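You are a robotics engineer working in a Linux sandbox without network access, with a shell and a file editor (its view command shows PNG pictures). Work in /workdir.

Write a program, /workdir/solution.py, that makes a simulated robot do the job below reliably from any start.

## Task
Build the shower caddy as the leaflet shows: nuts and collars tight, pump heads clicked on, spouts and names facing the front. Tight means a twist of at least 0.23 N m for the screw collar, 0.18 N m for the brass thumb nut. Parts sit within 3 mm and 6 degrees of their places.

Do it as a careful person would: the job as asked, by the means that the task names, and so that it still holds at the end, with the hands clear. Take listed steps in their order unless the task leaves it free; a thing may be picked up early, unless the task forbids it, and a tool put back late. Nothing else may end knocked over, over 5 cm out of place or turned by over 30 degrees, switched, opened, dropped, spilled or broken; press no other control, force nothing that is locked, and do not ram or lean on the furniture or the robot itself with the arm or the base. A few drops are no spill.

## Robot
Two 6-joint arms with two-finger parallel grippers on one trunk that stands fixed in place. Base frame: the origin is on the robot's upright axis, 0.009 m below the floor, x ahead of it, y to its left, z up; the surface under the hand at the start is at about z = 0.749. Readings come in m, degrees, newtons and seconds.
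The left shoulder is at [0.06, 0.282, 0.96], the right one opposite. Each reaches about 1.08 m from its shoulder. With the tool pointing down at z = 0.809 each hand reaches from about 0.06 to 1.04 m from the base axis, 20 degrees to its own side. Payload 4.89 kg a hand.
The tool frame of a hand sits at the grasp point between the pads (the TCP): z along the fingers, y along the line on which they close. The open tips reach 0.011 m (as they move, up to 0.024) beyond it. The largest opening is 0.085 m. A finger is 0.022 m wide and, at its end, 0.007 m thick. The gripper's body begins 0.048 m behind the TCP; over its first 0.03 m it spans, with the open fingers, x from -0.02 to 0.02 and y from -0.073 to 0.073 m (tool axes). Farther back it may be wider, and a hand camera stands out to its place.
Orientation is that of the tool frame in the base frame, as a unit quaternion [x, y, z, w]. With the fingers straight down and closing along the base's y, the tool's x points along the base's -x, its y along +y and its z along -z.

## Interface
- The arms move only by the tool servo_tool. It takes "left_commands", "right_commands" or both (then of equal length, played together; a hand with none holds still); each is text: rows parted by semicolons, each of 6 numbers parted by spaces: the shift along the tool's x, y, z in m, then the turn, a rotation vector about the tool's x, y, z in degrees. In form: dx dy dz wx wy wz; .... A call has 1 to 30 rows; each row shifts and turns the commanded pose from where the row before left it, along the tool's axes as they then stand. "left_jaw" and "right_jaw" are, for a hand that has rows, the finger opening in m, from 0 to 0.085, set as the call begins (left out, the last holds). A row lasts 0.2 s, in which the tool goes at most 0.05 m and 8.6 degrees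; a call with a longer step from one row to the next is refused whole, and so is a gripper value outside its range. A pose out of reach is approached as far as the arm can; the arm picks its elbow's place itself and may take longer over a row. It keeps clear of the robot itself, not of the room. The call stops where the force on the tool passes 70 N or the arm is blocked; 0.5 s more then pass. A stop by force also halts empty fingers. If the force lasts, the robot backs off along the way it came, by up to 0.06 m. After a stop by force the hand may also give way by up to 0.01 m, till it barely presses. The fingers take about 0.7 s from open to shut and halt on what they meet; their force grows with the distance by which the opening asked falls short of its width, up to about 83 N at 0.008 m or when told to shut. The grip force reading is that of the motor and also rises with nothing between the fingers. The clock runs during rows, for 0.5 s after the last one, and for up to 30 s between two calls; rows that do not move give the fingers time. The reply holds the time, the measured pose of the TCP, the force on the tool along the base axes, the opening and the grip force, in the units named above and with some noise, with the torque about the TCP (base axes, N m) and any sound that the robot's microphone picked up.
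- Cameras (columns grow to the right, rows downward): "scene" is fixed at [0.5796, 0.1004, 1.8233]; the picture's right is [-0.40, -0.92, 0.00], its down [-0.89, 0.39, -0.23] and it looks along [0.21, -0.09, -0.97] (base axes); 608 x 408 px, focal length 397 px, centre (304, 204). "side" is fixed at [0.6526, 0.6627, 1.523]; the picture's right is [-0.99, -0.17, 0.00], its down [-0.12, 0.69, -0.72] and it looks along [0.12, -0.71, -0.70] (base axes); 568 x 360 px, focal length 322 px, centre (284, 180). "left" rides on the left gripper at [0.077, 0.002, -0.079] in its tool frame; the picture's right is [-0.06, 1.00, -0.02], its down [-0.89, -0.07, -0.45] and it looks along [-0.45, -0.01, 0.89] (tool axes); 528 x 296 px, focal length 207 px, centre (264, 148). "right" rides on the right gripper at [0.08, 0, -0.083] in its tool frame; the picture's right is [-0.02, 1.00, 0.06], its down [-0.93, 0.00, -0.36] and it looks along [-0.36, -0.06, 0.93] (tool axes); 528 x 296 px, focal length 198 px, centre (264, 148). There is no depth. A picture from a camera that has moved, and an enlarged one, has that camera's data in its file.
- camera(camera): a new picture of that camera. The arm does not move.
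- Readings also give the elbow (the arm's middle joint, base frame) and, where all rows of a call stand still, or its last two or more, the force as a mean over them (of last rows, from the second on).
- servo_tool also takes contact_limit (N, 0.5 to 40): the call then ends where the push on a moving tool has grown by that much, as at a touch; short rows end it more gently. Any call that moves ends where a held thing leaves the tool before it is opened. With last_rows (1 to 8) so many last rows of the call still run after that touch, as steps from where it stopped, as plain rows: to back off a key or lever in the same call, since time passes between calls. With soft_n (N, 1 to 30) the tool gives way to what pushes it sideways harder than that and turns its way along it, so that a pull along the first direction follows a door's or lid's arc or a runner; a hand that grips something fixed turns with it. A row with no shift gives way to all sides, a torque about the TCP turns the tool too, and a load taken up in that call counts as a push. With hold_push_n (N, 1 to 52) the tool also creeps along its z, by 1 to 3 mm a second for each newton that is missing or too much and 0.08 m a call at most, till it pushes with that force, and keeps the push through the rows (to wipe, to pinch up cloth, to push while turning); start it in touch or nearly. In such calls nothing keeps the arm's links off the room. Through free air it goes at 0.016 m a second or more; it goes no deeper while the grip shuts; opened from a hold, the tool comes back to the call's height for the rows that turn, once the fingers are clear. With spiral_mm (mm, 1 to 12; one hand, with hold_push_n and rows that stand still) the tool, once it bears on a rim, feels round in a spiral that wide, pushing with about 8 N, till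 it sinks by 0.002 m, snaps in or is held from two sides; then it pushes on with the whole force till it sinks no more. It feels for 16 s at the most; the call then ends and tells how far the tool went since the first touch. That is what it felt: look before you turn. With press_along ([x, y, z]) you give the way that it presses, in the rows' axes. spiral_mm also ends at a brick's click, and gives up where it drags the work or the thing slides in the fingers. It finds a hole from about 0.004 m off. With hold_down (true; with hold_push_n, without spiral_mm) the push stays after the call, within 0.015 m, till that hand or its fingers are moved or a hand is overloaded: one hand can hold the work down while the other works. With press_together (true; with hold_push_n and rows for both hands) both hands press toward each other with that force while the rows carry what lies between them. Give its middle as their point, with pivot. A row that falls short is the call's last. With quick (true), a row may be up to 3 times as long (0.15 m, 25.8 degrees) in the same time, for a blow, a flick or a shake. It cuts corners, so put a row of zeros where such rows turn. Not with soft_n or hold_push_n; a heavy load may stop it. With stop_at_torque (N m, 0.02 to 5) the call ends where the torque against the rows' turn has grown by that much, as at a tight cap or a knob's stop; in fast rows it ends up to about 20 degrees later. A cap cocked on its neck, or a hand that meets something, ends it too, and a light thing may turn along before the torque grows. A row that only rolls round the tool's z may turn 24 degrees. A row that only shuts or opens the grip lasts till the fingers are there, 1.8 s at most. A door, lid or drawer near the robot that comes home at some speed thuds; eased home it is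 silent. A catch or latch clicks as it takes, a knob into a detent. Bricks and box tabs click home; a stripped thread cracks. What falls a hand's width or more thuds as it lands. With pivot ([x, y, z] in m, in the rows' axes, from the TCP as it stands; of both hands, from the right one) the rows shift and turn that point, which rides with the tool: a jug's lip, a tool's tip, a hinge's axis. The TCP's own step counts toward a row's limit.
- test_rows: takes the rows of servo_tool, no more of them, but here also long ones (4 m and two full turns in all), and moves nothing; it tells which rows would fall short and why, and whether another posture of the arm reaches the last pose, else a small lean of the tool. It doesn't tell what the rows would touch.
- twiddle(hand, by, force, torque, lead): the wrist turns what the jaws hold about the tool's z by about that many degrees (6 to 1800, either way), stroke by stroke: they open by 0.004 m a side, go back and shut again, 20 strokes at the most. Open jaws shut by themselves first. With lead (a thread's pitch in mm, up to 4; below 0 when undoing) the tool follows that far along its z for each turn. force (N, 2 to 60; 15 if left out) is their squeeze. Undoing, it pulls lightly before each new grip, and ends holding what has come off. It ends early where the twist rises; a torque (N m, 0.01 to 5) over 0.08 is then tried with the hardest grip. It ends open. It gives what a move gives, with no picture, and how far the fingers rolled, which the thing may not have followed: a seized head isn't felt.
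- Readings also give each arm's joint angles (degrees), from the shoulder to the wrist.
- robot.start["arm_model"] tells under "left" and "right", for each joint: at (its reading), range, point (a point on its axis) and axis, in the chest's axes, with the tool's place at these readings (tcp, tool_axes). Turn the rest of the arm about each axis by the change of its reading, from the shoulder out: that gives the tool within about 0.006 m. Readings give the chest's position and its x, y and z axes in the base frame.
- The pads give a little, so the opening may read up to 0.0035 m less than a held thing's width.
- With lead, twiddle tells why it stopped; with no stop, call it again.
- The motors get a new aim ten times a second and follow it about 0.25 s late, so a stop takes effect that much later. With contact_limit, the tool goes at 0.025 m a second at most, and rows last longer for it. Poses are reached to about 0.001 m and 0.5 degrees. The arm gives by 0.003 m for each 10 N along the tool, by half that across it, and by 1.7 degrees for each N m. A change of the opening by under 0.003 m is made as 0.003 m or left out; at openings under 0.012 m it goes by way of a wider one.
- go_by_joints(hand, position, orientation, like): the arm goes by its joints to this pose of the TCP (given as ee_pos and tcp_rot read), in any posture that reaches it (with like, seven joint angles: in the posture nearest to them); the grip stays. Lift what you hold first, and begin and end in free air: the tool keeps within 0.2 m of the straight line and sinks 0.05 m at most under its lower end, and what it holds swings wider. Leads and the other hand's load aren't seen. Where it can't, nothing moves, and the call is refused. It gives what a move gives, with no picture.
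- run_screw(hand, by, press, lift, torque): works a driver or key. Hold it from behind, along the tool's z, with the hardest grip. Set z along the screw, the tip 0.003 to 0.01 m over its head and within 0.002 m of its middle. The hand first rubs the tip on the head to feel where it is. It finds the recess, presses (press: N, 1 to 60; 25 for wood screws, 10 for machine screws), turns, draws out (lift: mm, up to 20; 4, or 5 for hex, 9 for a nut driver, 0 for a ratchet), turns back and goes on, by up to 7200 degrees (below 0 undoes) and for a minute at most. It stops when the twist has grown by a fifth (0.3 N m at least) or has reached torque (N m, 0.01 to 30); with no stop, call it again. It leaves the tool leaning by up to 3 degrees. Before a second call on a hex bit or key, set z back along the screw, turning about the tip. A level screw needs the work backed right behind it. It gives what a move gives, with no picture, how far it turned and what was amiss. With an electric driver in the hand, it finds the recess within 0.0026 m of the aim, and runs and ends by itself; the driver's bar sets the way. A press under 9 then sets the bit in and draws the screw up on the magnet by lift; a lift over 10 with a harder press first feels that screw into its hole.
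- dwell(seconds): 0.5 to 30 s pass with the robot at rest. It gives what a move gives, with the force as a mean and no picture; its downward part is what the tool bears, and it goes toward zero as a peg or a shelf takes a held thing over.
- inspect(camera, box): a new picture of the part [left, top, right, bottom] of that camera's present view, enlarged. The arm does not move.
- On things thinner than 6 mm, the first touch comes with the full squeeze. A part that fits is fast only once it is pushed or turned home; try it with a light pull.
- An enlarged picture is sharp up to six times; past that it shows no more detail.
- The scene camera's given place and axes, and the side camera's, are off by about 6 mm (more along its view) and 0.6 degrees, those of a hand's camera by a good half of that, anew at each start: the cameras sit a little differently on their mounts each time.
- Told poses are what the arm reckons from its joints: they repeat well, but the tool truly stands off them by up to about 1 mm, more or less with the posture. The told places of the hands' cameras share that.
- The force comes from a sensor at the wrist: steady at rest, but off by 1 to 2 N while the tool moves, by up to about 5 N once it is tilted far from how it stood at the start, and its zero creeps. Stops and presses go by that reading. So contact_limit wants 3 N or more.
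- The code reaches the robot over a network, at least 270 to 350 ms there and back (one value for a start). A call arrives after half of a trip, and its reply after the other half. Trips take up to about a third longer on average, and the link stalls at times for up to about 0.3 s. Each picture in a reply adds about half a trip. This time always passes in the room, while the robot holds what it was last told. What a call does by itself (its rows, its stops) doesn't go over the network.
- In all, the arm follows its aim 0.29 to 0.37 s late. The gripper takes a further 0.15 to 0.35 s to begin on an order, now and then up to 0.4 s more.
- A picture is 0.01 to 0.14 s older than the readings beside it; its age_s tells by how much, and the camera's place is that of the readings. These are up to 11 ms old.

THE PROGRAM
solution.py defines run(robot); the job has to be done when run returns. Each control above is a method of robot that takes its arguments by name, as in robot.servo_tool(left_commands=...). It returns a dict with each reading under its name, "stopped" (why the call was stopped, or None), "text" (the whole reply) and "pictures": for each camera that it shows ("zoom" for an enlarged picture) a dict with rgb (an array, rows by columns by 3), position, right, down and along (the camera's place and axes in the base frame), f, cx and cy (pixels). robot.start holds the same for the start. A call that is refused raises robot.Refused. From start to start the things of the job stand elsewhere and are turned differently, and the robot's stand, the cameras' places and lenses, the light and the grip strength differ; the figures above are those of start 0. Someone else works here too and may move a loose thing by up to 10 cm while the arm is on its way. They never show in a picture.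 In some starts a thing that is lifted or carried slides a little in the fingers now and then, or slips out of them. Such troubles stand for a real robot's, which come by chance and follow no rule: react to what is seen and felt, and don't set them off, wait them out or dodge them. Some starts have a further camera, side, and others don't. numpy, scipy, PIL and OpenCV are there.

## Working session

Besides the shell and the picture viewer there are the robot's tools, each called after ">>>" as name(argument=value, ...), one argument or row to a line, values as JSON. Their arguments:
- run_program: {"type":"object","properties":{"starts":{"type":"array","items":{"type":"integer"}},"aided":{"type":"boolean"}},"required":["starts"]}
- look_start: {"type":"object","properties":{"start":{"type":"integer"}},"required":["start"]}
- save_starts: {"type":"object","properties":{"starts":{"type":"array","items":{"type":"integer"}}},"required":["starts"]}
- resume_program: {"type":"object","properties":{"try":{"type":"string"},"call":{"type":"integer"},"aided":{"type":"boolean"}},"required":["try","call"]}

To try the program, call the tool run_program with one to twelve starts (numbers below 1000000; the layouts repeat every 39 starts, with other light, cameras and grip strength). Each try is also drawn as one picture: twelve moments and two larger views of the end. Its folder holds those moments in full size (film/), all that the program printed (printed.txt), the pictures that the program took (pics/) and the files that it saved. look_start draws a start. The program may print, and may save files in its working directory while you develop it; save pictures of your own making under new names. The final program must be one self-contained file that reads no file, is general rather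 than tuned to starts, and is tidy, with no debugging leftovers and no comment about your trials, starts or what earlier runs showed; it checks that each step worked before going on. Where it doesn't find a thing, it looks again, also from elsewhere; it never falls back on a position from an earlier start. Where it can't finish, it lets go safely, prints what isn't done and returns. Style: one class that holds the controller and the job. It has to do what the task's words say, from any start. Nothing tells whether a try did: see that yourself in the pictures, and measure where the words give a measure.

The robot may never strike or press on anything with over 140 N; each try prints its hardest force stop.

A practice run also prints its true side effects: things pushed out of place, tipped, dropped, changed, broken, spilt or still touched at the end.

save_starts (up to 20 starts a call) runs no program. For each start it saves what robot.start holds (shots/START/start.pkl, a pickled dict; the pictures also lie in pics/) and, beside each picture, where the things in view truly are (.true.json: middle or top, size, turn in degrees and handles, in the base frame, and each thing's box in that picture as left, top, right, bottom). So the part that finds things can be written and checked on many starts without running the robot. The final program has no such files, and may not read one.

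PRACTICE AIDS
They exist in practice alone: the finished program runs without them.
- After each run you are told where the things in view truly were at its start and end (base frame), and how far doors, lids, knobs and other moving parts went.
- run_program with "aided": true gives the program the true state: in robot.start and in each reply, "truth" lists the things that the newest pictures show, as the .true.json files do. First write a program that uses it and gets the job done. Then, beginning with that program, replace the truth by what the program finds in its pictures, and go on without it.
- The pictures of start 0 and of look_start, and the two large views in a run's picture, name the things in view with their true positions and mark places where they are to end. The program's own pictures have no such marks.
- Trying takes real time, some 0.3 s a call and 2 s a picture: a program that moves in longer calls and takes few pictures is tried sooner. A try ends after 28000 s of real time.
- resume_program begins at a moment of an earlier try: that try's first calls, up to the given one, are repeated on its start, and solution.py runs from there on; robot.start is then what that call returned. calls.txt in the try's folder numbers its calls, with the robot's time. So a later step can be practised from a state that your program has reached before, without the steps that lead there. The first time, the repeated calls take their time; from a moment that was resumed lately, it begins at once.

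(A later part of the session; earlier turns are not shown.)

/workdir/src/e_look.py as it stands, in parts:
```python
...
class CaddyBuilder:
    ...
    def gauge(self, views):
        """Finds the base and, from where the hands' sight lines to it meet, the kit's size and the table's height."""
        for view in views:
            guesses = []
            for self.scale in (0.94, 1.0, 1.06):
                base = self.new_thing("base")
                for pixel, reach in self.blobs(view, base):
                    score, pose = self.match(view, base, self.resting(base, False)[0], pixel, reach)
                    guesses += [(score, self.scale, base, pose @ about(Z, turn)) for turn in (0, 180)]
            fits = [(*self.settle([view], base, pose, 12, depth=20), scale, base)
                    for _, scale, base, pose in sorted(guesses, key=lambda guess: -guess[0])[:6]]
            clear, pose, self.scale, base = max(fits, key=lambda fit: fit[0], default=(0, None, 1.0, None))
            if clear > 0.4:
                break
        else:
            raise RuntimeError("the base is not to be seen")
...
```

```bash
cd /workdir && sed -i 's/self.resting(base, False)/self.resting(base)/' src/e_look.py && cat src/a_geometry.py src/b_parts.py src/c_vision.py
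```

```text
"""Builds the shower caddy: tray, bottles, lock plate, nuts, pumps, collars, heads, name plates.

Every part has a small solid model. Parts are found by colour and outline and measured by fitting
the model's edges to the hand cameras' pictures. Grips and paths are planned over a height map.
Lengths are in mm and angles in degrees; a pose is a 4x4 matrix in the robot's base frame.
"""
import itertools
from types import SimpleNamespace as Record

import cv2
import numpy as np
from scipy import ndimage
from scipy.spatial.transform import Rotation

X, Y, Z = np.eye(3)
HANDS = {"left": 1, "right": -1}


# ---------------------------------------------------------------- poses

def frame(shift=(0, 0, 0), turn=(0, 0, 0)):
    """The pose, or stack of poses, with this origin and rotation vector."""
    shift, turn = np.broadcast_arrays(np.asarray(shift, float), np.asarray(turn, float))
    pose = np.zeros(shift.shape[:-1] + (4, 4))
    axes = Rotation.from_rotvec(np.radians(turn).reshape(-1, 3)).as_matrix()
    pose[..., :3, :3] = axes.reshape(shift.shape[:-1] + (3, 3))
    pose[..., :3, 3] = shift
    pose[..., 3, 3] = 1
    return pose


def about(axis, angle):
    return frame(turn=np.multiply.outer(angle, axis))


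def moved(pose, shift=(0, 0, 0), turn=(0, 0, 0), pivot=None):
    """The pose turned about the pivot (its own origin by default) and shifted, in base axes."""
    pivot = pose[..., :3, 3] if pivot is None else np.asarray(pivot)
    return frame(pivot + shift, turn) @ frame(-pivot) @ pose


def apply(pose, points):
    """Points given in the pose's frame, in the outer frame."""
    if np.ndim(points) == 1:
        return pose[..., :3, :3] @ points + pose[..., :3, 3]
    return points @ np.swapaxes(pose[..., :3, :3], -1, -2) + pose[..., None, :3, 3]


def turn_between(a, b):
    """The rotation vector, in base axes, that turns pose a like pose b."""
    return np.degrees(Rotation.from_matrix(b[..., :3, :3] @ np.swapaxes(a[..., :3, :3], -1, -2)).as_rotvec())


def heading(pose):
    return np.degrees(np.arctan2(pose[..., 1, 0] - pose[..., 0, 1], pose[..., 0, 0] + pose[..., 1, 1]))


def lean(tool):
    return np.degrees(np.arccos(np.clip(-tool[..., 2, 2], -1, 1)))


def wrap(angle):
    return (angle + 180) % 360 - 180


def length(vectors):
    return np.linalg.norm(vectors, axis=-1)


def unit(vectors):
    return vectors / np.maximum(length(vectors), 1e-9)[..., None]


inverse = np.linalg.inv


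# ---------------------------------------------------------------- solid models

def turned(profile, x=0, y=0, a=0, b=0, sign=1):
    """Slices of a body that stands out by each (height, radius) from a 2a by 2b rectangle.

    The sign is 1 for a solid, -1 for a hole from above and -2 for a hole from below.
    """
    return [(x, y, a, b, z0, z1, r0, r1, sign) for (z0, r0), (z1, r1) in zip(profile, profile[1:]) if z1 > z0]


def block(a, b, z0, z1, x=0, y=0, r=0, sign=1):
    return turned([(z0, r), (z1, r)], x, y, a - r, b - r, sign)


def hollow(a, b, z0, z1, x=0, y=0, r=0):
    """A pocket that is open at the top; from height 0 it goes right through."""
    return block(a, b, z0, z1, x, y, r, -1)


def bore(r, z0, z1, x=0):
    return hollow(r, r, z0, z1, x, 0, r)


def distance(shape, points):
    """The signed distance of points from a shape."""
    x, y, a, b, z0, z1, r0, r1, sign = shape.astype(np.float32).T
    px, py, pz = np.moveaxis(points.astype(np.float32)[..., None], -2, 0)
    dx, dy = abs(px - x) - a, abs(py - y) - b
    flat = np.sqrt(np.maximum(dx, 0) ** 2 + np.maximum(dy, 0) ** 2) + np.minimum(np.maximum(dx, dy), 0)
    side = flat - r0 - (r1 - r0) * np.clip((pz - z0) / (z1 - z0), 0, 1)
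    low, high = z0 - 99 * ((sign < 0) & (z0 <= 0)), z1 + 999 * (sign == -1)
    gap = np.maximum(side, np.maximum(low.astype(np.float32) - pz, pz - high.astype(np.float32)))
    return np.maximum(gap[..., sign > 0].min(-1), -gap[..., sign < 0].min(-1, initial=999))


def ring(x, y, a, b, z, r, corner=9):
    """The closed outline of a slice at one height."""
    angles = np.radians(np.add.outer([0, 90, 180, 270], np.linspace(0, 90, corner if r else 1))).ravel()
    signs = np.repeat([(1, 1), (-1, 1), (-1, -1), (1, -1)], len(angles) // 4, axis=0)
    points = np.c_[signs * (a, b) + (x, y) + r * np.c_[np.cos(angles), np.sin(angles)], np.full(len(angles), z)]
    return np.vstack([points, points[:1]])


def trace(line, step):
    """Evenly spaced points of a polyline, each followed by the line's direction there."""
    run = np.r_[0, np.cumsum(length(np.diff(line, axis=0)))]
    count = int(round(run[-1] / step))
    at = (np.arange(count) + 0.5) * run[-1] / max(count, 1)
    piece = np.searchsorted(run, at) - 1
    along = unit(line[piece + 1] - line[piece])
    return np.c_[line[piece] + along * (at - run[piece])[:, None], along]


def hulls(shape):
    """The corner points of each convex piece of a shape."""
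    return [np.vstack([ring(x, y, a, b, z0, r0, 5), ring(x, y, a, b, z1, r1, 5)])
            for x, y, a, b, z0, z1, r0, r1, sign in shape if sign > 0]


def skin(shape, step):
    """Points over the sides of a shape."""
    rings = [ring(x, y, a, b, z0 + t * (z1 - z0), r0 + t * (r1 - r0), 3)
             for x, y, a, b, z0, z1, r0, r1, sign in shape if sign > 0
             for t in np.linspace(0, 1, 1 + int(np.ceil((z1 - z0) / step / 1.5)))]
    points = np.vstack(rings + [trace(line, step)[:, :3] for line in rings])
    return points[np.unique(np.round(points / (step / 3)), axis=0, return_index=True)[1]]


def edges(shape, eye, step):
    """Points and directions along the creases of a shape and its contours as seen from the eye."""
    lines, below, above = [], {}, {}
    for x, y, a, b, z0, z1, r0, r1, sign in shape:
        below[x, y, a, b, z1, r1] = above[x, y, a, b, z0, r0] = np.degrees(np.arctan2(r1 - r0, z1 - z0))
        for cx, cy in sorted({(x + i * a, y + j * b) for i in (1, -1) for j in (1, -1)}):
            toward = np.arctan2(eye[1] - cy, eye[0] - cx)
            graze = (r0 + (r1 - r0) * (eye[2] - z0) / (z1 - z0)) / max(np.hypot(eye[0] - cx, eye[1] - cy), 1e-6)
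            if r0 == r1 == 0:
                lines.append(np.array([(cx, cy, z0), (cx, cy, z1)]))
            elif sign > 0 and abs(graze) < 1:
                for angle in (toward + np.arccos(graze), toward - np.arccos(graze)):
                    c, s = np.cos(angle), np.sin(angle)
                    if c * (cx - x) >= 0 and s * (cy - y) >= 0:
                        lines.append(np.array([(cx + r0 * c, cy + r0 * s, z0), (cx + r1 * c, cy + r1 * s, z1)]))
    found = [trace(line, step) for line in lines]
    for rim in {**below, **above}:
        points = trace(ring(*rim, corner=17), step)
        if abs(below.get(rim, 90) - above.get(rim, -90)) < 35:
            rays = eye - points[:, :3]
            outward = (rays * np.cross(points[:, 3:], Z)).sum(1)
            lower, upper = (outward * np.cos(slant) - rays[:, 2] * np.sin(slant)
                            for slant in np.radians([below.get(rim, 90), above.get(rim, -90)]))
            points = points[lower * upper < 0]
        found.append(points)
    found = np.vstack(found)
    return found[abs(distance(shape, found[:, :3])) < 0.1]


def hidden(shape, points, eye):
    """Which of the points the shape hides from the eye."""
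    rays = unit(eye - points)
    x, y, a, b, z0, z1, r0, r1, _ = shape.T
    r = np.maximum(r0, r1)
    box = np.array([np.min([x - a - r, y - b - r, z0], axis=1), np.max([x + a + r, y + b + r, z1], axis=1)])
    crossing = (box[:, None] - points) / np.where(abs(rays) < 1e-9, 1e-9, rays)
    gone = np.maximum(crossing.min(0).max(1), 0.6)
    end = np.minimum(crossing.max(0).min(1), length(eye - points) - 30)
    blocked = np.zeros(len(points), bool)
    for _ in range(40):
        live = np.flatnonzero(~blocked & (gone < end))
        if not len(live):
            break
        gap = distance(shape, points[live] + gone[live, None] * rays[live])
        blocked[live] = gap < -0.12
        gone[live] += np.maximum(gap, 0) + 0.4 + 0.02 * gone[live]
    return blocked


def tip(opening):
    """How far the fingertips reach beyond the TCP at this opening."""
    return np.sqrt(57 ** 2 - (opening / 2 - 5.5) ** 2) - 32.4


def finger_shape(opening):
    end, inner = tip(opening), opening / 2
    steps = [(11, 0, 7.5, 0, 37.5), (9, 7.5, 13, 6.5, 38), (14, 0, 20, 38, 43), (19, 0, 33, 43, 48 + end)]
    return np.array([piece for side in (1, -1) for a, y0, y1, near, far in steps
                     for piece in block(a, (y1 - y0) / 2, end - far, end - near, y=side * (inner + (y0 + y1) / 2))])


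HAND_SHAPE = np.array(block(20, 71, -100, -48) + block(38, 38, -300, -72, r=38)
                      + block(14, 20, -120, -83, x=-43) + block(14, 14, -112, -81, x=82) + block(18, 7, -125, -100, x=55))


# ---------------------------------------------------------------- the kit, at its nominal size

COLUMNS = (-70, 0, 70)
POSTS = (-126, 126)
ROW, TRAY_ROW, NAME_ROW = 28, -25.1, -58.1

SHAPES = {
    "base": block(142, 66, 0, 6)
    + block(103.35, 21.3, 6, 12, y=TRAY_ROW) + hollow(101.2, 19.15, 6, 12, y=TRAY_ROW)
    + sum((block(27.35, 27.35, 6, 18, x, ROW) + hollow(24.95, 24.95, 6, 18, x, ROW)
           + block(29.2, 5.2, 6, 14, x, NAME_ROW) + hollow(26.9, 2.95, 6, 14, x, NAME_ROW) for x in COLUMNS), [])
    + sum((turned([(6, 7), (106, 7), (106, 3), (130, 3)], x, ROW) for x in POSTS), []),
    "tray": block(100, 18, 0, 18, r=6) + hollow(98, 16, 2, 18, r=4),
    "bottle": turned([(0, 6.6), (2, 8.6), (89.6, 8.6), (93.9, 7.5), (97.1, 4.4), (98.2, 0.1)], a=15.5, b=15.5)
    + turned([(98.2, 12), (121.6, 12), (122.6, 11)]) + bore(8.5, 60, 122.6),
    "plate": block(138, 21, 0, 6) + sum((bore(13.35, 0, 6, x) for x in COLUMNS), [])
    + sum((bore(3.42, 0, 6, x) for x in POSTS), []),
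    "nut": turned([(0, 7), (5, 7), (5, 11.7), (6, 12.7), (14, 12.7), (15, 11.7)]) + bore(3.2, 0, 15),
    "pump": turned([(0, 2.5), (65, 2.5), (77, 7.5), (101.5, 7.5), (101.5, 10), (103.5, 10), (103.5, 11.6),
                    (105.5, 11.6), (105.5, 6.5), (121, 6.5), (123, 5), (123, 3.5), (139, 3.5), (140, 2.5)]),
    "collar": turned([(0, 15), (1, 16), (14.6, 16), (15.6, 15)]) + bore(7.2, 12, 15.6)
    + turned([(0, 13), (12, 13)], sign=-2),
    "head": turned([(0, 10.5), (9, 10.5), (17, 11.6), (19.5, 10.9)]) + block(3.7, 17.5, 13, 17.6, y=-25.7),
    "name": block(26, 2, 0, 28),
    "groove": block(70, 18, -6, 8) + hollow(70, 2.8, 0.01, 8),
    "rack": block(90, 18, 101, 111) + block(5, 18, 8, 101, x=85) + block(5, 18, 8, 101, x=-85)
    + block(90, 28, 0, 8),
}


def grip(point, closing, width, room, cost=0, lifts=True, flip=0):
    """A pinch at a point, along each closing direction, that may reach `room` past it; with flip 180 from below."""
    return Record(point=np.array(point, float), closing=np.atleast_1d(closing), width=width, room=room,
                  cost=cost, lifts=lifts, flip=flip)


def kind(colour, sides, grips=(), force=60, entry=0, play=0.55, push=4, stands=(0,), lies=()):
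    """sides: in how many turns it looks the same; entry: how far above its seat it meets its guide; play: its
    clearance there; stands: heights at which it may stand at first; lies: turns into which it may fall."""
    return Record(colour=colour, sides=sides, grips=grips, force=force, entry=entry, play=play, push=push,
                  stands=stands, lies=lies)


ROUND = 36
ANY = range(0, 180, 10)
KINDS = {
    "base": kind("light", 1, [grip((0, -1.45, 9.5), 90, 9, 2.7, 12)]
                 + [grip((x, ROW, 13), 0, 20.1, 5.5, lifts=False) for x in (-35, 35)], force=200),
    "plate": kind("light", 2, [grip((x, 0, 3.5), 90, 42, 2.8, abs(x) / 6) for x in (0, -35, 35, -70, 70)],
                  entry=24, stands=(12, 0)),
    "tray": kind("light", 2, [grip((x, 0, 16), 90, 36, 3.2, abs(x) / 6) for x in (0, -40, 40)]
                 + [grip((0, 0, 12), 90, 36, 8, 15)],
                 force=28, entry=6, play=0.8),
    "rack": kind("wood", 2),
    "groove": kind("wood", 2),
    "bottle": kind(None, 4, [grip((0, 0, z), flats, 24, 9, 2 * (z - 113) + cost) for z in (113, 118)
                             for flats, cost in (((0, 90), 0), ((30, 60, 120, 150), 6))],
                   force=45, entry=12, play=0.8, lies=(90 * X,)),
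    "pump": kind("light", ROUND, [grip((0, 0, 114), ANY, 13, 7), grip((0, 0, 132), ANY, 7, 7, 25)],
                 entry=104, play=1.5, push=10, stands=(10,), lies=(85 * X,)),
    "name": kind(None, 1, [grip((0, 0, 22), 0, 52, 6), grip((0, 0, 25), 0, 52, 4, 5), grip((0, 0, 22), 90, 4, 7, 25)],
                 force=35, entry=8, play=0.8, stands=(6, 0), lies=(90 * X,)),
    "head": kind("dark", 1, [grip((0, 0, 12), range(-30, 31, 10), 24, 8)]
                 + [grip((0, -15.8, 15.5), 90, 54.8, 3.5 + 4 * (not flip), 20, flip=flip) for flip in (0, 180)],
                 entry=4, lies=(180 * Y, 21 * X, 90 * Y, -90 * Y)),
    "collar": kind("dark", ROUND, [grip((0, 0, 8), ANY, 31.6, 6.5, flip=flip) for flip in (0, 180)],
                   entry=38, lies=(180 * X, 90 * X)),
    "nut": kind("brass", ROUND, [grip((0, 0, 10), ANY, 24.8, 8.3), grip((0, 0, 10), ANY, 24.8, 4, flip=180)],
                entry=12, lies=(180 * X, 90 * X, 46 * X)),
}
HEAD_TOP = kind("dark", ROUND, [grip((0, 0, 19.5), ANY, 0, 0.01)])


def leaflet(colours):
    """The steps in their order. place: where in the base's frame the part is let go; host: what guides it there;
    sink: how far it is then screwed or pressed down."""
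    def step(name, place, host, colour=None, sink=0, pitch=0, torque=0):
        return Record(name=name, colour=colour, place=np.array(place, float), host=host, sink=sink, pitch=pitch,
                      torque=torque, done=False)

    return [step("tray", (0, TRAY_ROW, 6), "base"),
            *(step("bottle", (x, ROW, 6), "base", colour) for x, colour in zip(COLUMNS, colours)),
            step("plate", (0, ROW, 106), "base"),
            *(step("nut", (x, ROW, 118), "plate", sink=6, pitch=1, torque=0.18) for x in POSTS),
            *(step("pump", (x, ROW, 25.5), "bottle") for x in COLUMNS),
            *(step("collar", (x, ROW, 127.6), "pump", sink=6, pitch=3, torque=0.23) for x in COLUMNS),
            *(step("head", (x, ROW, 162), "pump", sink=6.5) for x in COLUMNS),
            *(step("name", (x, NAME_ROW, 6), "base", colour) for x, colour in zip(COLUMNS, colours))]


# ---------------------------------------------------------------- pictures

def camera_pose(picture):
    axes = np.array([picture["right"], picture["down"], picture["along"]]).T
    return frame(1000 * np.asarray(picture["position"]), np.degrees(Rotation.from_matrix(axes).as_rotvec()))


def new_view(camera, picture):
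    """A picture with its camera data, its log colours and the direction of its edges at every pixel."""
    light = cv2.GaussianBlur((picture["rgb"].astype(np.float32) / 255) ** 2.2, (0, 0), 0.7)
    gx, gy = (cv2.Sobel(perceived(light), -1, i, 1 - i, scale=1 / 8) for i in (1, 0))
    xx, xy, yy = (cv2.GaussianBlur(g.sum(2), (0, 0), 0.8) for g in (gx * gx, gx * gy, gy * gy))
    noise = float(np.percentile((xx + yy)[::3, ::3], 30)) + 0.05
    r, g, b = np.moveaxis(np.log(255 * light ** (1 / 2.2) + 4), -1, 0)
    told = camera_pose(picture)
    return Record(camera=camera, light=light, tone=np.dstack([r - b, g - (r + b) / 2, (r + g + b) / 3]),
                  grain=np.dstack([xx - yy, 2 * xy]) / (xx + yy + 4 * noise)[..., None], noise=noise ** 0.5,
                  told=told, pose=told, f=picture["f"], centre=np.array([picture["cx"], picture["cy"]]) - 0.5,
                  size=np.array(light.shape[1::-1]), tool=None, blockers=[], masks={})


def perceived(light):
    return 255 * (np.maximum(light, 0) + 0.001) ** 0.25


def shade(view, colour):
    """The pixels of a colour. Tones are redness, greenness and brightness relative to the table."""
    if colour not in view.masks:
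        red, green, bright = np.moveaxis(view.tone, -1, 0)
        warm = red - 0.36
        redder, greener = red - view.wood[0], green - view.wood[1]
        grey = (abs(warm) < 0.21) & (abs(green) < 0.09)
        view.masks = {name: mask.astype(np.uint8) for name, mask in {
            "table": (abs(red - 0.02) < 0.13) & (abs(green) < 0.06) & (abs(bright + 0.1) < 0.6),
            "light": grey & (bright > -0.15),
            "dark": (grey & (bright < 0.05)) | ((warm < 0) & (abs(green) < 0.09) & (bright < -0.7)),
            "green": (green > 0.12) & (green > 0.55 * warm),
            "pink": (green < -0.06) & (greener < -0.13) & (redder < 0.05) & (warm > 0.03),
            "orange": (redder > 0.12) & (greener < 0.32 * redder - 0.06),
            "brass": (warm > 0.2) & (greener > 0.13 * redder + 0.035) & (green < 0.7 * warm),
            "wood": (abs(redder) < 0.22) & (abs(greener - 0.2 * redder) < 0.045),
        }.items()}
    return view.masks[colour]


def project(view, points, pose=None):
    pose = view.pose if pose is None else pose
    local = (points - pose[:3, 3]) @ pose[:3, :3]
    return view.centre + view.f * local[..., :2] / np.maximum(local[..., 2:], 5)


def sight(view, pixel, through, normal=Z):
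    """Where a pixel's ray meets the plane through a point."""
    ray = view.pose[:3, :3] @ np.r_[(pixel - view.centre) / view.f, 1]
    return view.pose[:3, 3] + ray * ((through - view.pose[:3, 3]) @ normal) / (ray @ normal)


def pixel_size(view, point):
    return max((point - view.pose[:3, 3]) @ view.pose[:3, 2], 60) / view.f


def within(view, pixels, margin=2):
    return np.all((pixels >= margin) & (pixels <= view.size - 1 - margin), axis=-1)


def sample(image, pixels, mode=cv2.INTER_LINEAR):
    grid = np.asarray(pixels, np.float32).reshape(len(pixels), -1, 2)
    values = cv2.remap(image, grid, None, mode, borderMode=cv2.BORDER_REPLICATE)
    return values.reshape(pixels.shape[:-1] + image.shape[2:])


def fill(canvas, outlines, value):
    """Paints the convex hull of each set of pixels."""
    for pixels in outlines:
        corners = np.round(16 * np.clip(pixels, -9000, 9000)).astype(np.int32)
        cv2.fillConvexPoly(canvas, cv2.convexHull(corners), value, shift=4)
    return canvas


def seen_edges(view, shape, pose, others=(), spacing=4):
    """The edges of a shape, in its own frame, that neither it nor the other (shape, pose) pairs hide."""
    eye = view.pose[:3, 3]
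    middle = apply(pose, Z * shape[:, 5].max() / 2)
    found = edges(shape, apply(inverse(pose), eye), max(spacing * pixel_size(view, middle), 0.4))
    found = found[within(view, project(view, apply(pose, found[:, :3])))]
    for body, place in [(shape, pose), *others]:
        back = inverse(place)
        found = found[~hidden(body, apply(back @ pose, found[:, :3]), apply(back, eye))]
    return found


def edge_pixels(view, found, pose, camera=None):
    """Where edge points fall in a view, and their normals there."""
    pixels = project(view, apply(pose, found[:, :3]), camera)
    along = unit(project(view, apply(pose, found[:, :3] + 0.1 * found[:, 3:]), camera) - pixels)
    return pixels, along[:, ::-1] * (-1, 1)


def doubled(normals):
    return np.c_[normals[:, 0] ** 2 - normals[:, 1] ** 2, 2 * normals[:, 0] * normals[:, 1]]


def support(view, found, pose):
    """From 0 to 1: how well the picture shows these edges."""
    if len(found) < 12:
        return 0.0
    pixels, normals = edge_pixels(view, found, pose)
    return float(np.mean((sample(view.grain, pixels) * doubled(normals)).sum(1)))


def nearest_edges(view, pixels, normals, spread):
    """How far along its normal the picture's edge lies from each pixel, and how clear that edge is."""
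    offsets = np.arange(-2.5 * spread - 1, 2.5 * spread + 1.01, 0.25)
    lines = pixels[:, None] + offsets[:, None] * normals[:, None]
    beside = (normals[:, ::-1] * (-1.5, 1.5))[:, None]
    profile = sum(sample(view.light, lines + k * beside, cv2.INTER_CUBIC) for k in (-1, 0, 1)) / 3
    slope, contrast = (length(ndimage.gaussian_filter1d(p, 2, axis=1, order=1))
                       for p in (profile, 4 * perceived(profile) / view.noise))
    peaks = (slope == ndimage.maximum_filter1d(slope, 15, axis=1)) & (contrast > 1.5)
    score = (peaks * contrast ** 0.7 * np.exp(-0.5 * (offsets / spread) ** 2))[:, 1:-1]
    best, rows = score.argmax(1) + 1, np.arange(len(pixels))
    before, peak, after = (slope[rows, best + k] for k in (-1, 0, 1))
    between = np.clip(0.5 * (before - after) / np.minimum(before - 2 * peak + after, -1e-12), -1, 1)
    return offsets[best] + 0.25 * between, score.any(1) * np.minimum(contrast[rows, best] / 6, 1)


def adjust(sightings, place, sigmas, spreads):
    """Fits parameters with these prior sigmas to the (view, edges) sightings.

    place(x) gives, for each sighting, the pose of its edges and the pose of its camera.
    """
    sigmas = np.asarray(sigmas, float)
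    x = np.zeros(len(sigmas))

    def pixels_at(values):
        return np.vstack([project(view, apply(pose, found[:, :3]), camera)
                          for (view, found), (pose, camera) in zip(sightings, place(values * sigmas))])

    start = pixels_at(x)
    motion = np.stack([100 * (pixels_at(step) - start) for step in 0.01 * np.eye(len(x))], axis=-1)
    for spread in spreads:
        misses, normals, weights = [], [], []
        for (view, found), (pose, camera) in zip(sightings, place(x * sigmas)):
            pixels, across = edge_pixels(view, found, pose, camera)
            miss, clear = nearest_edges(view, pixels, across, spread)
            misses.append(miss)
            normals.append(across)
            weights.append(clear * min(1, 40 / len(clear)))
        misses, weights = np.concatenate(misses), np.concatenate(weights)
        slopes = (motion * np.vstack(normals)[..., None]).sum(1)
        step = np.zeros(len(x))
        for _ in range(6):
            trust = weights / (1 + ((misses - slopes @ step) / (0.5 * spread)) ** 2) / spread ** 2
            step = np.linalg.solve((slopes.T * trust) @ slopes + np.eye(len(x)), slopes.T @ (trust * misses) - x)
        x += step
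    return x * sigmas


def silhouette(view, thing, pose):
    return [project(view, apply(pose, hull)) for hull in thing.hulls]


def sweep(view, thing, poses, reach, normal=Z, others=()):
    """Slides the thing, in each of the poses, over the picture. Returns the best score and pose."""
    size = pixel_size(view, apply(poses[0], thing.middle))
    cell = max(1.0, np.clip(reach / 8, thing.radius / 120, thing.radius / 20) / size)
    colour = shade(view, thing.colour).astype(np.float32) - shade(view, "table")
    evidence = cv2.resize(np.dstack([view.grain * max(1, 0.6 * cell), colour]).astype(np.float32), None,
                          fx=1 / cell, fy=1 / cell, interpolation=cv2.INTER_AREA)
    span = int(reach / size / cell) + 1
    evidence = np.pad(cv2.GaussianBlur(evidence, (0, 0), 0.7), ((span, span + 2), (span, span + 2), (0, 0)))
    best = (-1.0, poses[0])
    for pose in poses:
        found = seen_edges(view, thing.shape, pose, others, 2 * cell)
        if len(found) < 12:
            continue
        pixels, normals = edge_pixels(view, found, pose)
        cells = ((pixels + 0.5) / cell).astype(int)
        low, high = cells.min(0), cells.max(0) + 1
        lines = np.zeros((*(high - low)[::-1], 2), np.float32)
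        np.add.at(lines, tuple((cells - low).T[::-1]), doubled(normals) / len(cells))
        area = fill(np.zeros(lines.shape[:2], np.float32),
                    [(outline + 0.5) / cell - 0.5 - low for outline in silhouette(view, thing, pose)], 1)
        area *= fill(np.zeros_like(area), [(pixels + 0.5) / cell - 0.5 - low], 1)
        template = np.dstack([lines, 0.5 * area / max(area.sum(), 1)]).astype(np.float32)
        window = evidence[low[1]:high[1] + 2 * span, low[0]:high[0] + 2 * span]
        _, score, _, where = cv2.minMaxLoc(cv2.matchTemplate(window, template, cv2.TM_CCORR))
        if score > best[0]:
            anchor = apply(pose, found[:, :3].mean(0))
            there = sight(view, project(view, anchor) + (np.array(where) - span) * cell, anchor, normal)
            best = (score, moved(pose, there - anchor))
    return best


def refine(views, thing, pose, sigmas, axes=np.eye(3), pivot=None, others=()):
    """Fits the thing's edges to the views, free by sigmas along and about the axes. Returns support and pose."""
    pivot = apply(pose, thing.middle) if pivot is None else pivot
    for spreads in ((4, 3, 2, 2), (1.5, 1, 1, 0.7)):
        sightings = [(view, seen_edges(view, thing.shape, pose, [*view.blockers, *others])) for view in views]
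        sightings = [(view, found) for view, found in sightings if len(found) >= 12]
        if not sightings:
            return 0.0, pose

        def place(x, start=pose, count=len(sightings)):
            grown = frame(thing.middle) @ np.diag([1 + x[6]] * 3 + [1]) @ frame(-thing.middle)
            return [(moved(start, axes @ x[:3], axes @ x[3:6], pivot) @ grown, None)] * count

        pose = place(np.r_[adjust(sightings, place, (*sigmas, 0.01 if len(views) > 1 else 0.003), spreads)[:6], 0])[0][0]
    return np.average([support(view, found, pose) for view, found in sightings],
                      weights=[len(found) for _, found in sightings]), pose


def coverage(view, thing, pose, colour):
    """The share of the thing's outline in the picture that has this colour."""
    area = fill(np.zeros(view.size[::-1], np.uint8), silhouette(view, thing, pose), 1)
    for shape, place in view.blockers:
        fill(area, [project(view, apply(place, hull)) for hull in hulls(shape)], 0)
    return (area & shade(view, colour)).sum() / max(area.sum(), 1)


def pad_edges(opening):
    """The clearest edges of the two finger pads, in the tool's frame."""
    lines = [((11, 1.6, -35), (11, 1.6, -5)), ((11, 6.65, -35), (11, 6.65, -5)), ((11, 2, -37.5), (11, 6.5, -37.5)),
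             ((-11, 0, -30), (-11, 0, -5)), ((-7, 0, 0), (7, 0, 0))]
    return np.vstack([trace((np.array(line) + (0, opening / 2, tip(opening))) * (1, side, 1), 1)
                      for line in lines for side in (1, -1)])
```

```bash
cd /workdir && cat src/d_plan.py; sed -n 1,260p src/e_look.py
```

```text
# ---------------------------------------------------------------- reach and room

CELL, MAP_CORNER, MAP_SIZE = 1.5, np.array([400, -900]), (640, 1200)
FULL_SPAN, FULL_SPIN, FULL_LEAN = 806, 170, 52
STILL, DOWN = np.eye(4), about(Y, 180)
HAND_SKIN = skin(HAND_SHAPE, 16)


def cells(points):
    index = np.clip((points[..., :2] - MAP_CORNER) / CELL + 0.5, 0, np.array(MAP_SIZE) - 1).astype(int)
    return index[..., 0], index[..., 1]


def ground_plan(corners):
    return ((corners[:, :2] - MAP_CORNER) / CELL)[:, ::-1]


def widened(chart, margin):
    size = 2 * round(margin / CELL) + 1
    return cv2.dilate(chart, cv2.getStructuringElement(cv2.MORPH_ELLIPSE, (size, size)))


def narrowed(mask, margin):
    return 1 - widened(1 - mask, margin)


def relief(floor, things):
    """The height map of these things on the floor."""
    chart = floor.copy()
    for corners in sorted((apply(thing.pose, hull) for thing in things for hull in thing.hulls),
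                          key=lambda corners: corners[:, 2].max()):
        fill(chart, [ground_plan(corners)], float(corners[:, 2].max()))
    for tray in (thing for thing in things if thing.name == "tray"):
        inside = apply(tray.pose, hulls(abs(tray.shape))[1])
        fill(chart, [ground_plan(inside)], float(inside[:, 2].min()))
    return np.maximum(chart, floor)


def underside(shape):
    """Points over the bottom and the sides of a shape."""
    x, y, a, b, z, _, r, _, _ = shape[0]
    grid = np.mgrid[-a:a + 0.1:16, -b:b + 0.1:16, :1].reshape(3, -1).T
    return np.vstack([grid + (x, y, z), skin(shape, 16)])


def headroom(chart, points):
    """How far the lowest of each set of points lies above a height map."""
    return (points[..., 2] - chart[cells(points)]).min(-1, initial=999)


def posture(hand, tools):
    """For tool poses: the arm's span, the last joint's angle, the way out from the shoulder, the arm's underside."""
    side = HANDS[hand]
    shoulder = np.array([60, 420 * side, 960])
    wrist = tools[..., :3, 3] - 242 * tools[..., :3, 2] - shoulder
    swing = np.arctan2(wrist[..., 1], wrist[..., 0]) + side * np.arcsin(134 / np.maximum(length(wrist[..., :2]), 134))
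    outward = np.stack([np.cos(swing), np.sin(swing), 0 * swing], -1)
    across = np.cross(Z, outward)
    link = unit(np.cross(tools[..., :3, 2], across))
    forearm = wrist - 100 * link + 134 * side * across
    spin = np.degrees(np.arctan2((link * tools[..., :3, 1]).sum(-1), -(link * tools[..., :3, 0]).sum(-1)))
    underside = [share * forearm - side * aside * across - 52 * Z
                 for share in (1.04, 1, 0.95, 0.89, 0.83, 0.77) for aside in range(-50, 180 if share > 0.9 else 50, 45)]
    return Record(span=length(forearm), spin=spin, outward=outward, underside=shoulder + np.stack(underside, -2))


def grasps(thing, scale):
    """All tool poses, in the thing's frame, that pinch it. Those of one family differ only by its symmetry."""
    found, outside = [], skin(thing.shape, 16)
    for hold in thing.kind.grips:
        closing, tilt = (grid.ravel() for grid in np.meshgrid(np.r_[hold.closing, hold.closing + 180], range(-50, 51, 5)))
        sin, cos = abs(np.sin(np.radians(tilt))), np.cos(np.radians(tilt))
        aside = np.maximum(11 - hold.room * scale / (2 * sin + 1e-9), 0)
        depth = (hold.room * scale - (11 - aside) * sin) / cos
        on_pad = np.c_[-np.sign(tilt) * aside, 0 * tilt, tip(hold.width * scale) - depth]
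        poses = frame(hold.point * scale) @ about(Z, closing - 90) @ about(Y, 180 + hold.flip + tilt) @ frame(-on_pad)
        found += [Record(pose=pose, hold=hold, point=hold.point * scale, width=hold.width * scale, closing=turn,
                         tilt=slant, cost=hold.cost + 0.5 * abs(slant),
                         family=(*np.round(back[:3, 3], 1), slant + hold.flip, turn % (360 // thing.kind.sides)))
                  for pose, back, turn, slant in zip(poses, inverse(poses), closing, tilt)
                  if distance(HAND_SHAPE, apply(back, outside)).min() > 6]
    return found


def strain(hand, tools, opening, charts, lift):
    """A cost for each tool pose, for reach and for tight quarters; infinite where the hand cannot get there."""
    low, high = posture(hand, tools), posture(hand, moved(tools, lift * Z))
    span = np.maximum(low.span, high.span)
    cost = np.maximum(span - 770, 0) / 3 + (low.spin / 60) ** 2 + 60 * abs(tools[:, 2, 1])
    cost[(span > FULL_SPAN) | (span < 300) | (abs(low.spin) > FULL_SPIN) | (lean(tools) > FULL_LEAN)] = np.inf
    live = np.isfinite(cost)
    fingers = apply(tools[live], skin(finger_shape(opening), 6))
    body = np.concatenate([apply(tools[live], HAND_SKIN), low.underside[live]], axis=1)
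    for points, margin, room, price in ((fingers, 2, 0.3, np.inf), (fingers, 5, 0.3, 12), (fingers, 10, 0.3, 4),
                                        (body, 10, 6, np.inf), (body, 20, 16, 10)):
        cost[live] += np.where(headroom(charts[margin], points) < room, price, 0)
    return cost


def pair(picks, places):
    """The cheapest plan to take a thing by one of the picks and set it down by one of the places."""
    plans = [Record(cost=cost + places[key][0] + grasp.cost, hand=key[0], pick=grasp, place=places[key][1])
             for key, (cost, grasp) in picks.items() if key in places]
    return min(plans, key=lambda plan: plan.cost, default=None)


def glide(hand, start, goal, shares):
    """Poses on the way between two poses; the hand turns the way round that its last joint allows."""
    ends = np.array([start, goal])
    headings = heading(ends @ DOWN)
    leans = turn_between(about(Z, headings) @ DOWN, ends)
    arms = posture(hand, ends)
    wanted = np.diff(np.degrees(np.arctan2(arms.outward[:, 1], arms.outward[:, 0])) - arms.spin)[0]
    twist = wanted + wrap(headings[1] - headings[0] - wanted)
    blend = np.c_[1 - shares, shares]
    return frame(blend @ ends[:, :3, 3], blend @ leans) @ about(Z, headings[0] + shares * twist) @ DOWN


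def straight(start, goal, step=40.0, turn=7.5):
    """The poses, one for each row, that lead from the start to the goal."""
    shift, rotation = goal[:3, 3] - start[:3, 3], turn_between(start, goal)
    count = int(max(length(shift) / step, length(rotation) / turn)) + 1
    shares = np.arange(1, count + 1)[:, None] / count
    return list(moved(start, shares * shift, shares * rotation))


def eased(start, goal):
    """As straight, but with a short first and last row."""
    shift, rotation = goal[:3, 3] - start[:3, 3], turn_between(start, goal)
    if length(shift) < 12:
        return straight(start, goal)
    share = min(8 / length(shift), 0.3)
    first, last = (moved(start, part * shift, part * rotation) for part in (share, 1 - share))
    return straight(start, first) + straight(first, last) + straight(last, goal)


def steps_along(poses):
    return list(inverse(np.array(poses[:-1])) @ np.array(poses[1:]))


def station(hand, point, turn, tilt):
    """A tool pose given for the left hand, mirrored for the right one."""
    return frame(np.multiply(point, (1, HANDS[hand], 1)), HANDS[hand] * turn * Z) @ about(Y, -tilt) @ DOWN


def reachable(hand, tools):
    """Tool poses drawn back toward the shoulder as far as they are out of reach."""
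    arms = posture(hand, tools)
    return moved(tools, -np.maximum(arms.span - FULL_SPAN - 5, 0)[..., None] * arms.outward)


def route(hand, start, goal, room):
    """Poses that rise, cross and stop over the goal. room(tools) tells how far each pose could sink."""
    count = len(straight(start, goal)) + 1
    while length(turn_between(*np.swapaxes([glide(hand, start, goal, np.array([i, i + 1]) / count)
                                            for i in (0, count // 2, count - 1)], 0, 1))).max() > 7.5:
        count += 2
    dense = glide(hand, start, goal, np.linspace(0, 1, 6 * count + 1))
    for _ in range(3):
        least = dense[:, 2, 3] - room(dense)
        least[[0, -1]] = np.maximum(least[[0, -1]], (start[2, 3], goal[2, 3]))
        least = ndimage.maximum_filter1d(least, 13)
        dense[:, 2, 3] = np.minimum(np.maximum.accumulate(least), np.maximum.accumulate(least[::-1])[::-1])
        if posture(hand, dense).span.max() < FULL_SPAN + 7:
            break
        dense = reachable(hand, dense)
    return dense[::6]


# ---------------------------------------------------------------- the job

class CaddyBuilder:
    """Finds the kit, brings the base within reach and puts the parts on in the leaflet's order."""

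    APPROACH, RELEASE = 14, 8
    TRIES = 6
    COLOURS = ("green", "orange", "pink")
    PARK = ((420, 600, 1100), 0, 0)
    LOOKOUTS = (((660, 170, 1080), 0, -8), ((780, 480, 1050), -50, -5), ((520, 520, 1100), -15, 0))

    def __init__(self, robot):
        self.robot = robot
        self.reading, self.tools = None, {}
        self.note(robot.start)
        self.lens = {camera: robot.start["pictures"][camera] for camera in ("scene", *HANDS)}
        self.mount = {hand: inverse(self.tool(hand)) @ camera_pose(self.lens[hand]) for hand in HANDS}
        self.fix = {camera: np.eye(4) for camera in self.lens}
        self.cast = {}
        self.wood = np.array([0.9, 0.06])
        self.scale = 1.0
        self.table = 740.0
        self.floor = np.full(MAP_SIZE, self.table, np.float32)
        self.things = []
        self.base = None
        self.held = None
        self.lost = None
        self.strength = 7.0
        self.grasps = {}
        self.steps = leaflet(self.COLOURS)

    # ------------------------------------------------------------ readings and pictures

    def note(self, reply):
        self.reading = reply
        for hand in HANDS:
            turn = np.degrees(Rotation.from_quat(reply[f"{hand}_tcp_rot"]).as_rotvec())
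            self.tools[hand] = frame(1000 * np.array(reply[f"{hand}_ee_pos"]), turn)

    def tool(self, hand):
        return self.tools[hand]

    def gap(self, hand):
        return 1000 * self.reading[f"{hand}_finger_gap"]

    def force(self, hand):
        return np.array(self.reading[f"{hand}_contact_force"])

    def twist(self, hand):
        return self.reading[f"{hand}_wrist_torque"][2]

    def enlarge(self, camera, box):
        return self.robot.inspect(camera=camera, box=[int(edge) for edge in box])["pictures"]["zoom"]

    def develop(self, camera, picture):
        """Makes a view with the camera's true place, the fingers before it and tones relative to the table."""
        view = new_view(camera, picture)
        view.pose = view.told @ self.fix[camera]
        if camera in HANDS:
            view.tool = view.told @ inverse(self.mount[camera])
            view.blockers = [(finger_shape(self.gap(camera)), view.tool)]
        if camera not in self.cast:
            pixels = project(view, np.mgrid[680:1050:8, -450:450:8, :1].reshape(3, -1).T + self.table * Z)
            tones = sample(view.tone, pixels[within(view, pixels)])
            self.cast[camera] = np.median(tones[tones[:, 0] < np.percentile(tones[:, 0], 30) + 0.08], axis=0)
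            tones = (tones - self.cast[camera])[:, :2]
            for spread in (0.36, 0.2, 0.1) if camera == "scene" else ():
                self.wood = np.median([self.wood, *tones[length((tones - self.wood) * (1, 3)) < spread]], axis=0)
        view.tone, view.wood = view.tone - self.cast[camera], self.wood
        table = length(view.tone[::3, ::3, :2]) < 0.06
        if table.mean() > 0.03:
            view.tone[..., 2] -= np.median(view.tone[::3, ::3, 2][table])
        return view

    def overview(self, camera):
        """All that a camera sees, twice enlarged."""
        high, wide = np.array(self.lens[camera]["rgb"].shape[:2]) // 2
        tiles = [[self.enlarge(camera, (x, y, x + wide, y + high)) for x in (0, wide)] for y in (0, high)]
        whole = np.vstack([np.hstack([tile["rgb"] for tile in row]) for row in tiles])
        return camera, dict(tiles[0][0], rgb=whole)

    def close_up(self, hand, points, margin):
        """A hand camera's picture, enlarged as far as it still shows the points with a margin."""
        lens = self.lens[hand]
        local = apply(inverse(self.tool(hand) @ self.mount[hand] @ self.fix[hand]), points)
        depth = np.maximum(local[:, 2:], 40)
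        size = np.array(lens["rgb"].shape[1::-1])
        low = np.maximum((lens["f"] * (local[:, :2] - margin) / depth).min(0) + size / 2, 0)
        high = np.minimum((lens["f"] * (local[:, :2] + margin) / depth).max(0) + size / 2, size)
        half = np.floor(size / 2 * np.clip(((high - low) / size).max(), 1 / 6, 1))
        middle = np.clip(np.round((low + high) / 2), half, size - half)
        view = self.develop(hand, self.enlarge(hand, (*(middle - half), *(middle + half))))
        self.tools[hand] = view.tool
        return view

    def survey(self):
        """Overviews by both hands from the lookouts, after one by the scene camera with the arms clear."""
        pictures = []
        for lookout in self.LOOKOUTS:
            self.station_both(*lookout)
            pictures += [self.overview(hand) for hand in HANDS]
        self.station_both(*self.PARK)
        return [self.develop(*picture) for picture in [self.overview("scene"), *pictures]]

    # ------------------------------------------------------------ finding things

    def new_thing(self, name, colour=None):
        shape = np.array(SHAPES[name], float) * np.r_[[self.scale] * 8, 1]
        corners = np.vstack(hulls(shape))
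        middle = (corners.min(0) + corners.max(0)) / 2 * (1, 1, 0.1 if name == "base" else 1)
        return Record(name=name, kind=KINDS[name], colour=colour or KINDS[name].colour, shape=shape,
                      hulls=hulls(shape), corners=corners, middle=middle, pose=None, seat=None, fast=False,
                      checked=False, astray=False, radius=length((corners - middle) * (1, 1, 0.3)).max())

    def resting(self, thing):
        """The ways in which a thing may rest on the table, with its middle over the origin."""
        poses = [frame((self.table + level * self.scale) * Z) for level in thing.kind.stands[:1 + thing.astray]]
        for turn in thing.kind.lies if thing.astray else ():
            lowest = apply(frame(turn=turn), thing.corners)[:, 2].min()
            poses.append(frame((self.table - lowest) * Z, turn))
        return [moved(pose, -apply(pose, thing.middle) * (1, 1, 0)) for pose in poses]

    def others(self, *but):
        return [thing for thing in self.things if not any(thing is other for other in but)]

    def blobs(self, view, thing):
        """The middle and half extent, in pixels, of each patch of the thing's colour that nothing known explains."""
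        known = [outline for other in self.things if other.colour == thing.colour
                 for outline in silhouette(view, other, other.pose)]
        known += [project(view, apply(place, hull)) for shape, place in view.blockers for hull in hulls(shape)]
        explained = cv2.dilate(fill(np.zeros(view.size[::-1], np.uint8), known, 1), np.ones((7, 7)))
        mask = cv2.morphologyEx(shade(view, thing.colour) & (1 - explained), cv2.MORPH_OPEN, np.ones((3, 3)))
        _, _, stats, middles = cv2.connectedComponentsWithStats(mask)
        found = [(project(view, self.lost), 100)] if thing.astray and self.lost is not None else []
        for (_, _, wide, high, area), pixel in zip(stats[1:], middles[1:]):
            point = sight(view, pixel, (self.table + thing.middle[2]) * Z)
            size = pixel_size(view, point)
            least = 0.15 * np.prod(np.sort(np.ptp(thing.corners, axis=0))[:2])
            on_table = 500 < point[0] < 1170 and -1 < self.floor[cells(point)] - self.table < 50
            if on_table and max(least, 40) < area * size ** 2 < 40 * thing.radius ** 2 + 9000:
                found.append((pixel, max(wide, high) / 2 * size))
        return found

    def match(self, view, thing, rest, pixel, reach):
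        """The best score and pose of a thing that rests so near a pixel, whichever way it is turned."""
        middle = sight(view, pixel, apply(rest, thing.middle))
        sides = thing.kind.sides * (2 if thing.name == "name" else 1) if rest[2, 2] > 0.9 else 1
        poses = frame(middle * (1, 1, 0)) @ about(Z, np.arange(0, 360 / sides, 10 if sides > 2 else 6)) @ rest
        return sweep(view, thing, poses, np.clip(reach, 15, 200))

    def settle(self, views, thing, pose, reach=6, swing=4, depth=0.25, others=()):
        """Searches the first view near a pose, then fits the thing to all views. Returns support and pose."""
        turns = [0] if thing.kind.sides == ROUND and abs(pose[2, 2]) > 0.9 else np.linspace(-swing, swing, 3 + swing)
        poses = moved(pose, turn=np.outer(turns, Z), pivot=apply(pose, thing.middle))
        _, pose = sweep(views[0], thing, poses, reach, others=[*views[0].blockers, *others])
        tilt = 3 if thing.astray or thing.name == "pump" and not thing.seat else 0.1
        return refine(views, thing, pose, (3, 3, depth, tilt, tilt, 3), others=others)

    def lift(self, view, views, thing, pose):
        """Slides a pose along a view's line of sight to the height at which all views show the thing best."""
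        ray = view.pose[:3, 3] - apply(pose, thing.middle)
        sightings = [(each, seen_edges(each, thing.shape, pose, each.blockers)) for each in views]
        return max(moved(pose, np.outer(np.arange(0, 125 * self.scale, 1.5), ray / ray[2])),
                   key=lambda guess: sum(support(each, found, guess) for each, found in sightings))

    def sightings(self, view, views, things):
        """Rated poses for those patches in a view that look most like one of the things."""
        guesses = [(*self.match(view, thing, rest, pixel, reach), thing) for thing in things
                   for pixel, reach in self.blobs(view, thing) for rest in self.resting(thing)]
        for score, pose, thing in sorted(guesses, key=lambda guess: -guess[0])[:7 * len(things)]:
            _, pose = self.settle([view], thing, pose)
            sigmas = (3, 3, 0.3, 0.1, 0.1, 3)
            if thing.astray:
                sigmas = (3, 3, 3, 6, 6, 4)
                _, pose = refine(views, thing, self.lift(view, views, thing, pose), sigmas)
            clear, pose = refine(views, thing, pose, sigmas, others=self.screens(thing, pose))
            if max(coverage(each, thing, pose, thing.colour) for each in views) > 0.3:
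                yield Record(rating=clear + 0.3 * score, clear=clear, name=thing.name, pose=pose)

    def spot(self, views, wanted):
        """Looks for the wanted things, all of one colour, and adds those that it finds to the known ones."""
        fits = []
        for view in views:
            fits += self.sightings(view, views, list({thing.name: thing for thing in wanted}.values()))
            for fit in sorted(fits, key=lambda fit: -fit.rating):
                thing = next((thing for thing in wanted if thing.name == fit.name), None)
                least = 0.35 if view is views[-1] else 0.7 if thing and thing.astray else 0.52
                if thing and fit.clear > least and not self.taken(thing, fit.pose):
                    thing.pose, thing.clear = fit.pose, fit.clear
                    self.things.append(thing)
                    wanted = [other for other in wanted if other is not thing]
            if not wanted:
                return

    def screens(self, thing, pose, near=170):
        """The shapes and poses of what stands near enough to hide the thing."""
        slot = [(np.array(block(60, 18, 0, 8 * self.scale) + hollow(60, 2.6, 1, 8)), pose)]
        around = [(other.shape, other.pose) for other in self.others(thing, self.held and self.held.thing)
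                  if length((other.pose - pose)[:2, 3]) < near + other.radius]
        return around + slot * self.racked(thing, pose)

    def racked(self, thing, pose):
        """Whether this is a name plate that stands in its wooden rack."""
        return bool(thing.name == "name" and not thing.seat and pose[2, 2] > 0.9 and 3 < pose[2, 3] - self.table < 9)

    def fit(self, views, thing, reach):
        """Measures a thing that should be within reach of where it is thought to be."""
        clear, pose = self.settle(views, thing, thing.pose, reach, depth=2 if len(views) > 1 else 0.25,
                                  others=self.screens(thing, thing.pose))
        if clear < 0.35:
            if not thing.seat and thing is not self.base:
                self.lose(thing, thing.pose)
            raise RuntimeError(f"the {thing.name} is not where it should be")
        self.correct(thing, pose)

    def lose(self, thing, pose):
        """Forgets a thing, but for where it last was."""
        thing.pose, self.lost = pose, apply(pose, thing.middle)
        if thing is self.base:
            thing.pose = frame((*pose[:2, 3], self.table), heading(pose) * Z)
        else:
            self.things = self.others(thing)
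        self.lost[2] = min(self.lost[2], self.table + 30)

    def correct(self, thing, pose):
        """Notes a thing's pose. With the base or the lock plate on it, the whole caddy shifts and turns."""
        if thing is self.base or thing is self.landmark():
            was = thing.pose
            shift, turn = (pose - was)[:3, 3] * (1, 1, 0), wrap(heading(pose) - heading(was)) * Z
            for other in self.things:
                if other.seat or other is self.base:
                    other.pose = moved(other.pose, shift, turn, was[:3, 3])
        thing.pose = pose

    def landmark(self):
        """The part by which the caddy is best seen from above."""
        return next((plate for plate in self.known("plate") if plate.seat), self.base)

    def find_caddy(self, views, pivot):
        """Measures the caddy, which may have been shifted or have turned about the pivot."""
        landmark, fits = self.landmark(), []
        for swing, reach in ((0, 4), (50, 14), (30, 110)):
            poses = moved(landmark.pose, turn=np.outer(np.arange(-swing, swing + 1, 2), Z), pivot=pivot)
            fits.append(self.settle(views, landmark, sweep(views[0], landmark, poses, reach)[1], 8, 2))
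        clear, pose = max(fits, key=lambda fit: fit[0])
        if clear < 0.3:
            raise RuntimeError("the caddy is not to be seen")
        self.correct(landmark, pose)

    def look_from(self, hand, poses, points, margin):
        """Close-ups of the points from each pose, the last one first. The hand stands at the first pose."""
        views = [self.close_up(hand, points, margin)]
        for pose in poses[1:]:
            self.steer(hand, pose)
            views.insert(0, self.close_up(hand, points, margin))
        return views

    def locate(self, hand, thing, reach):
```

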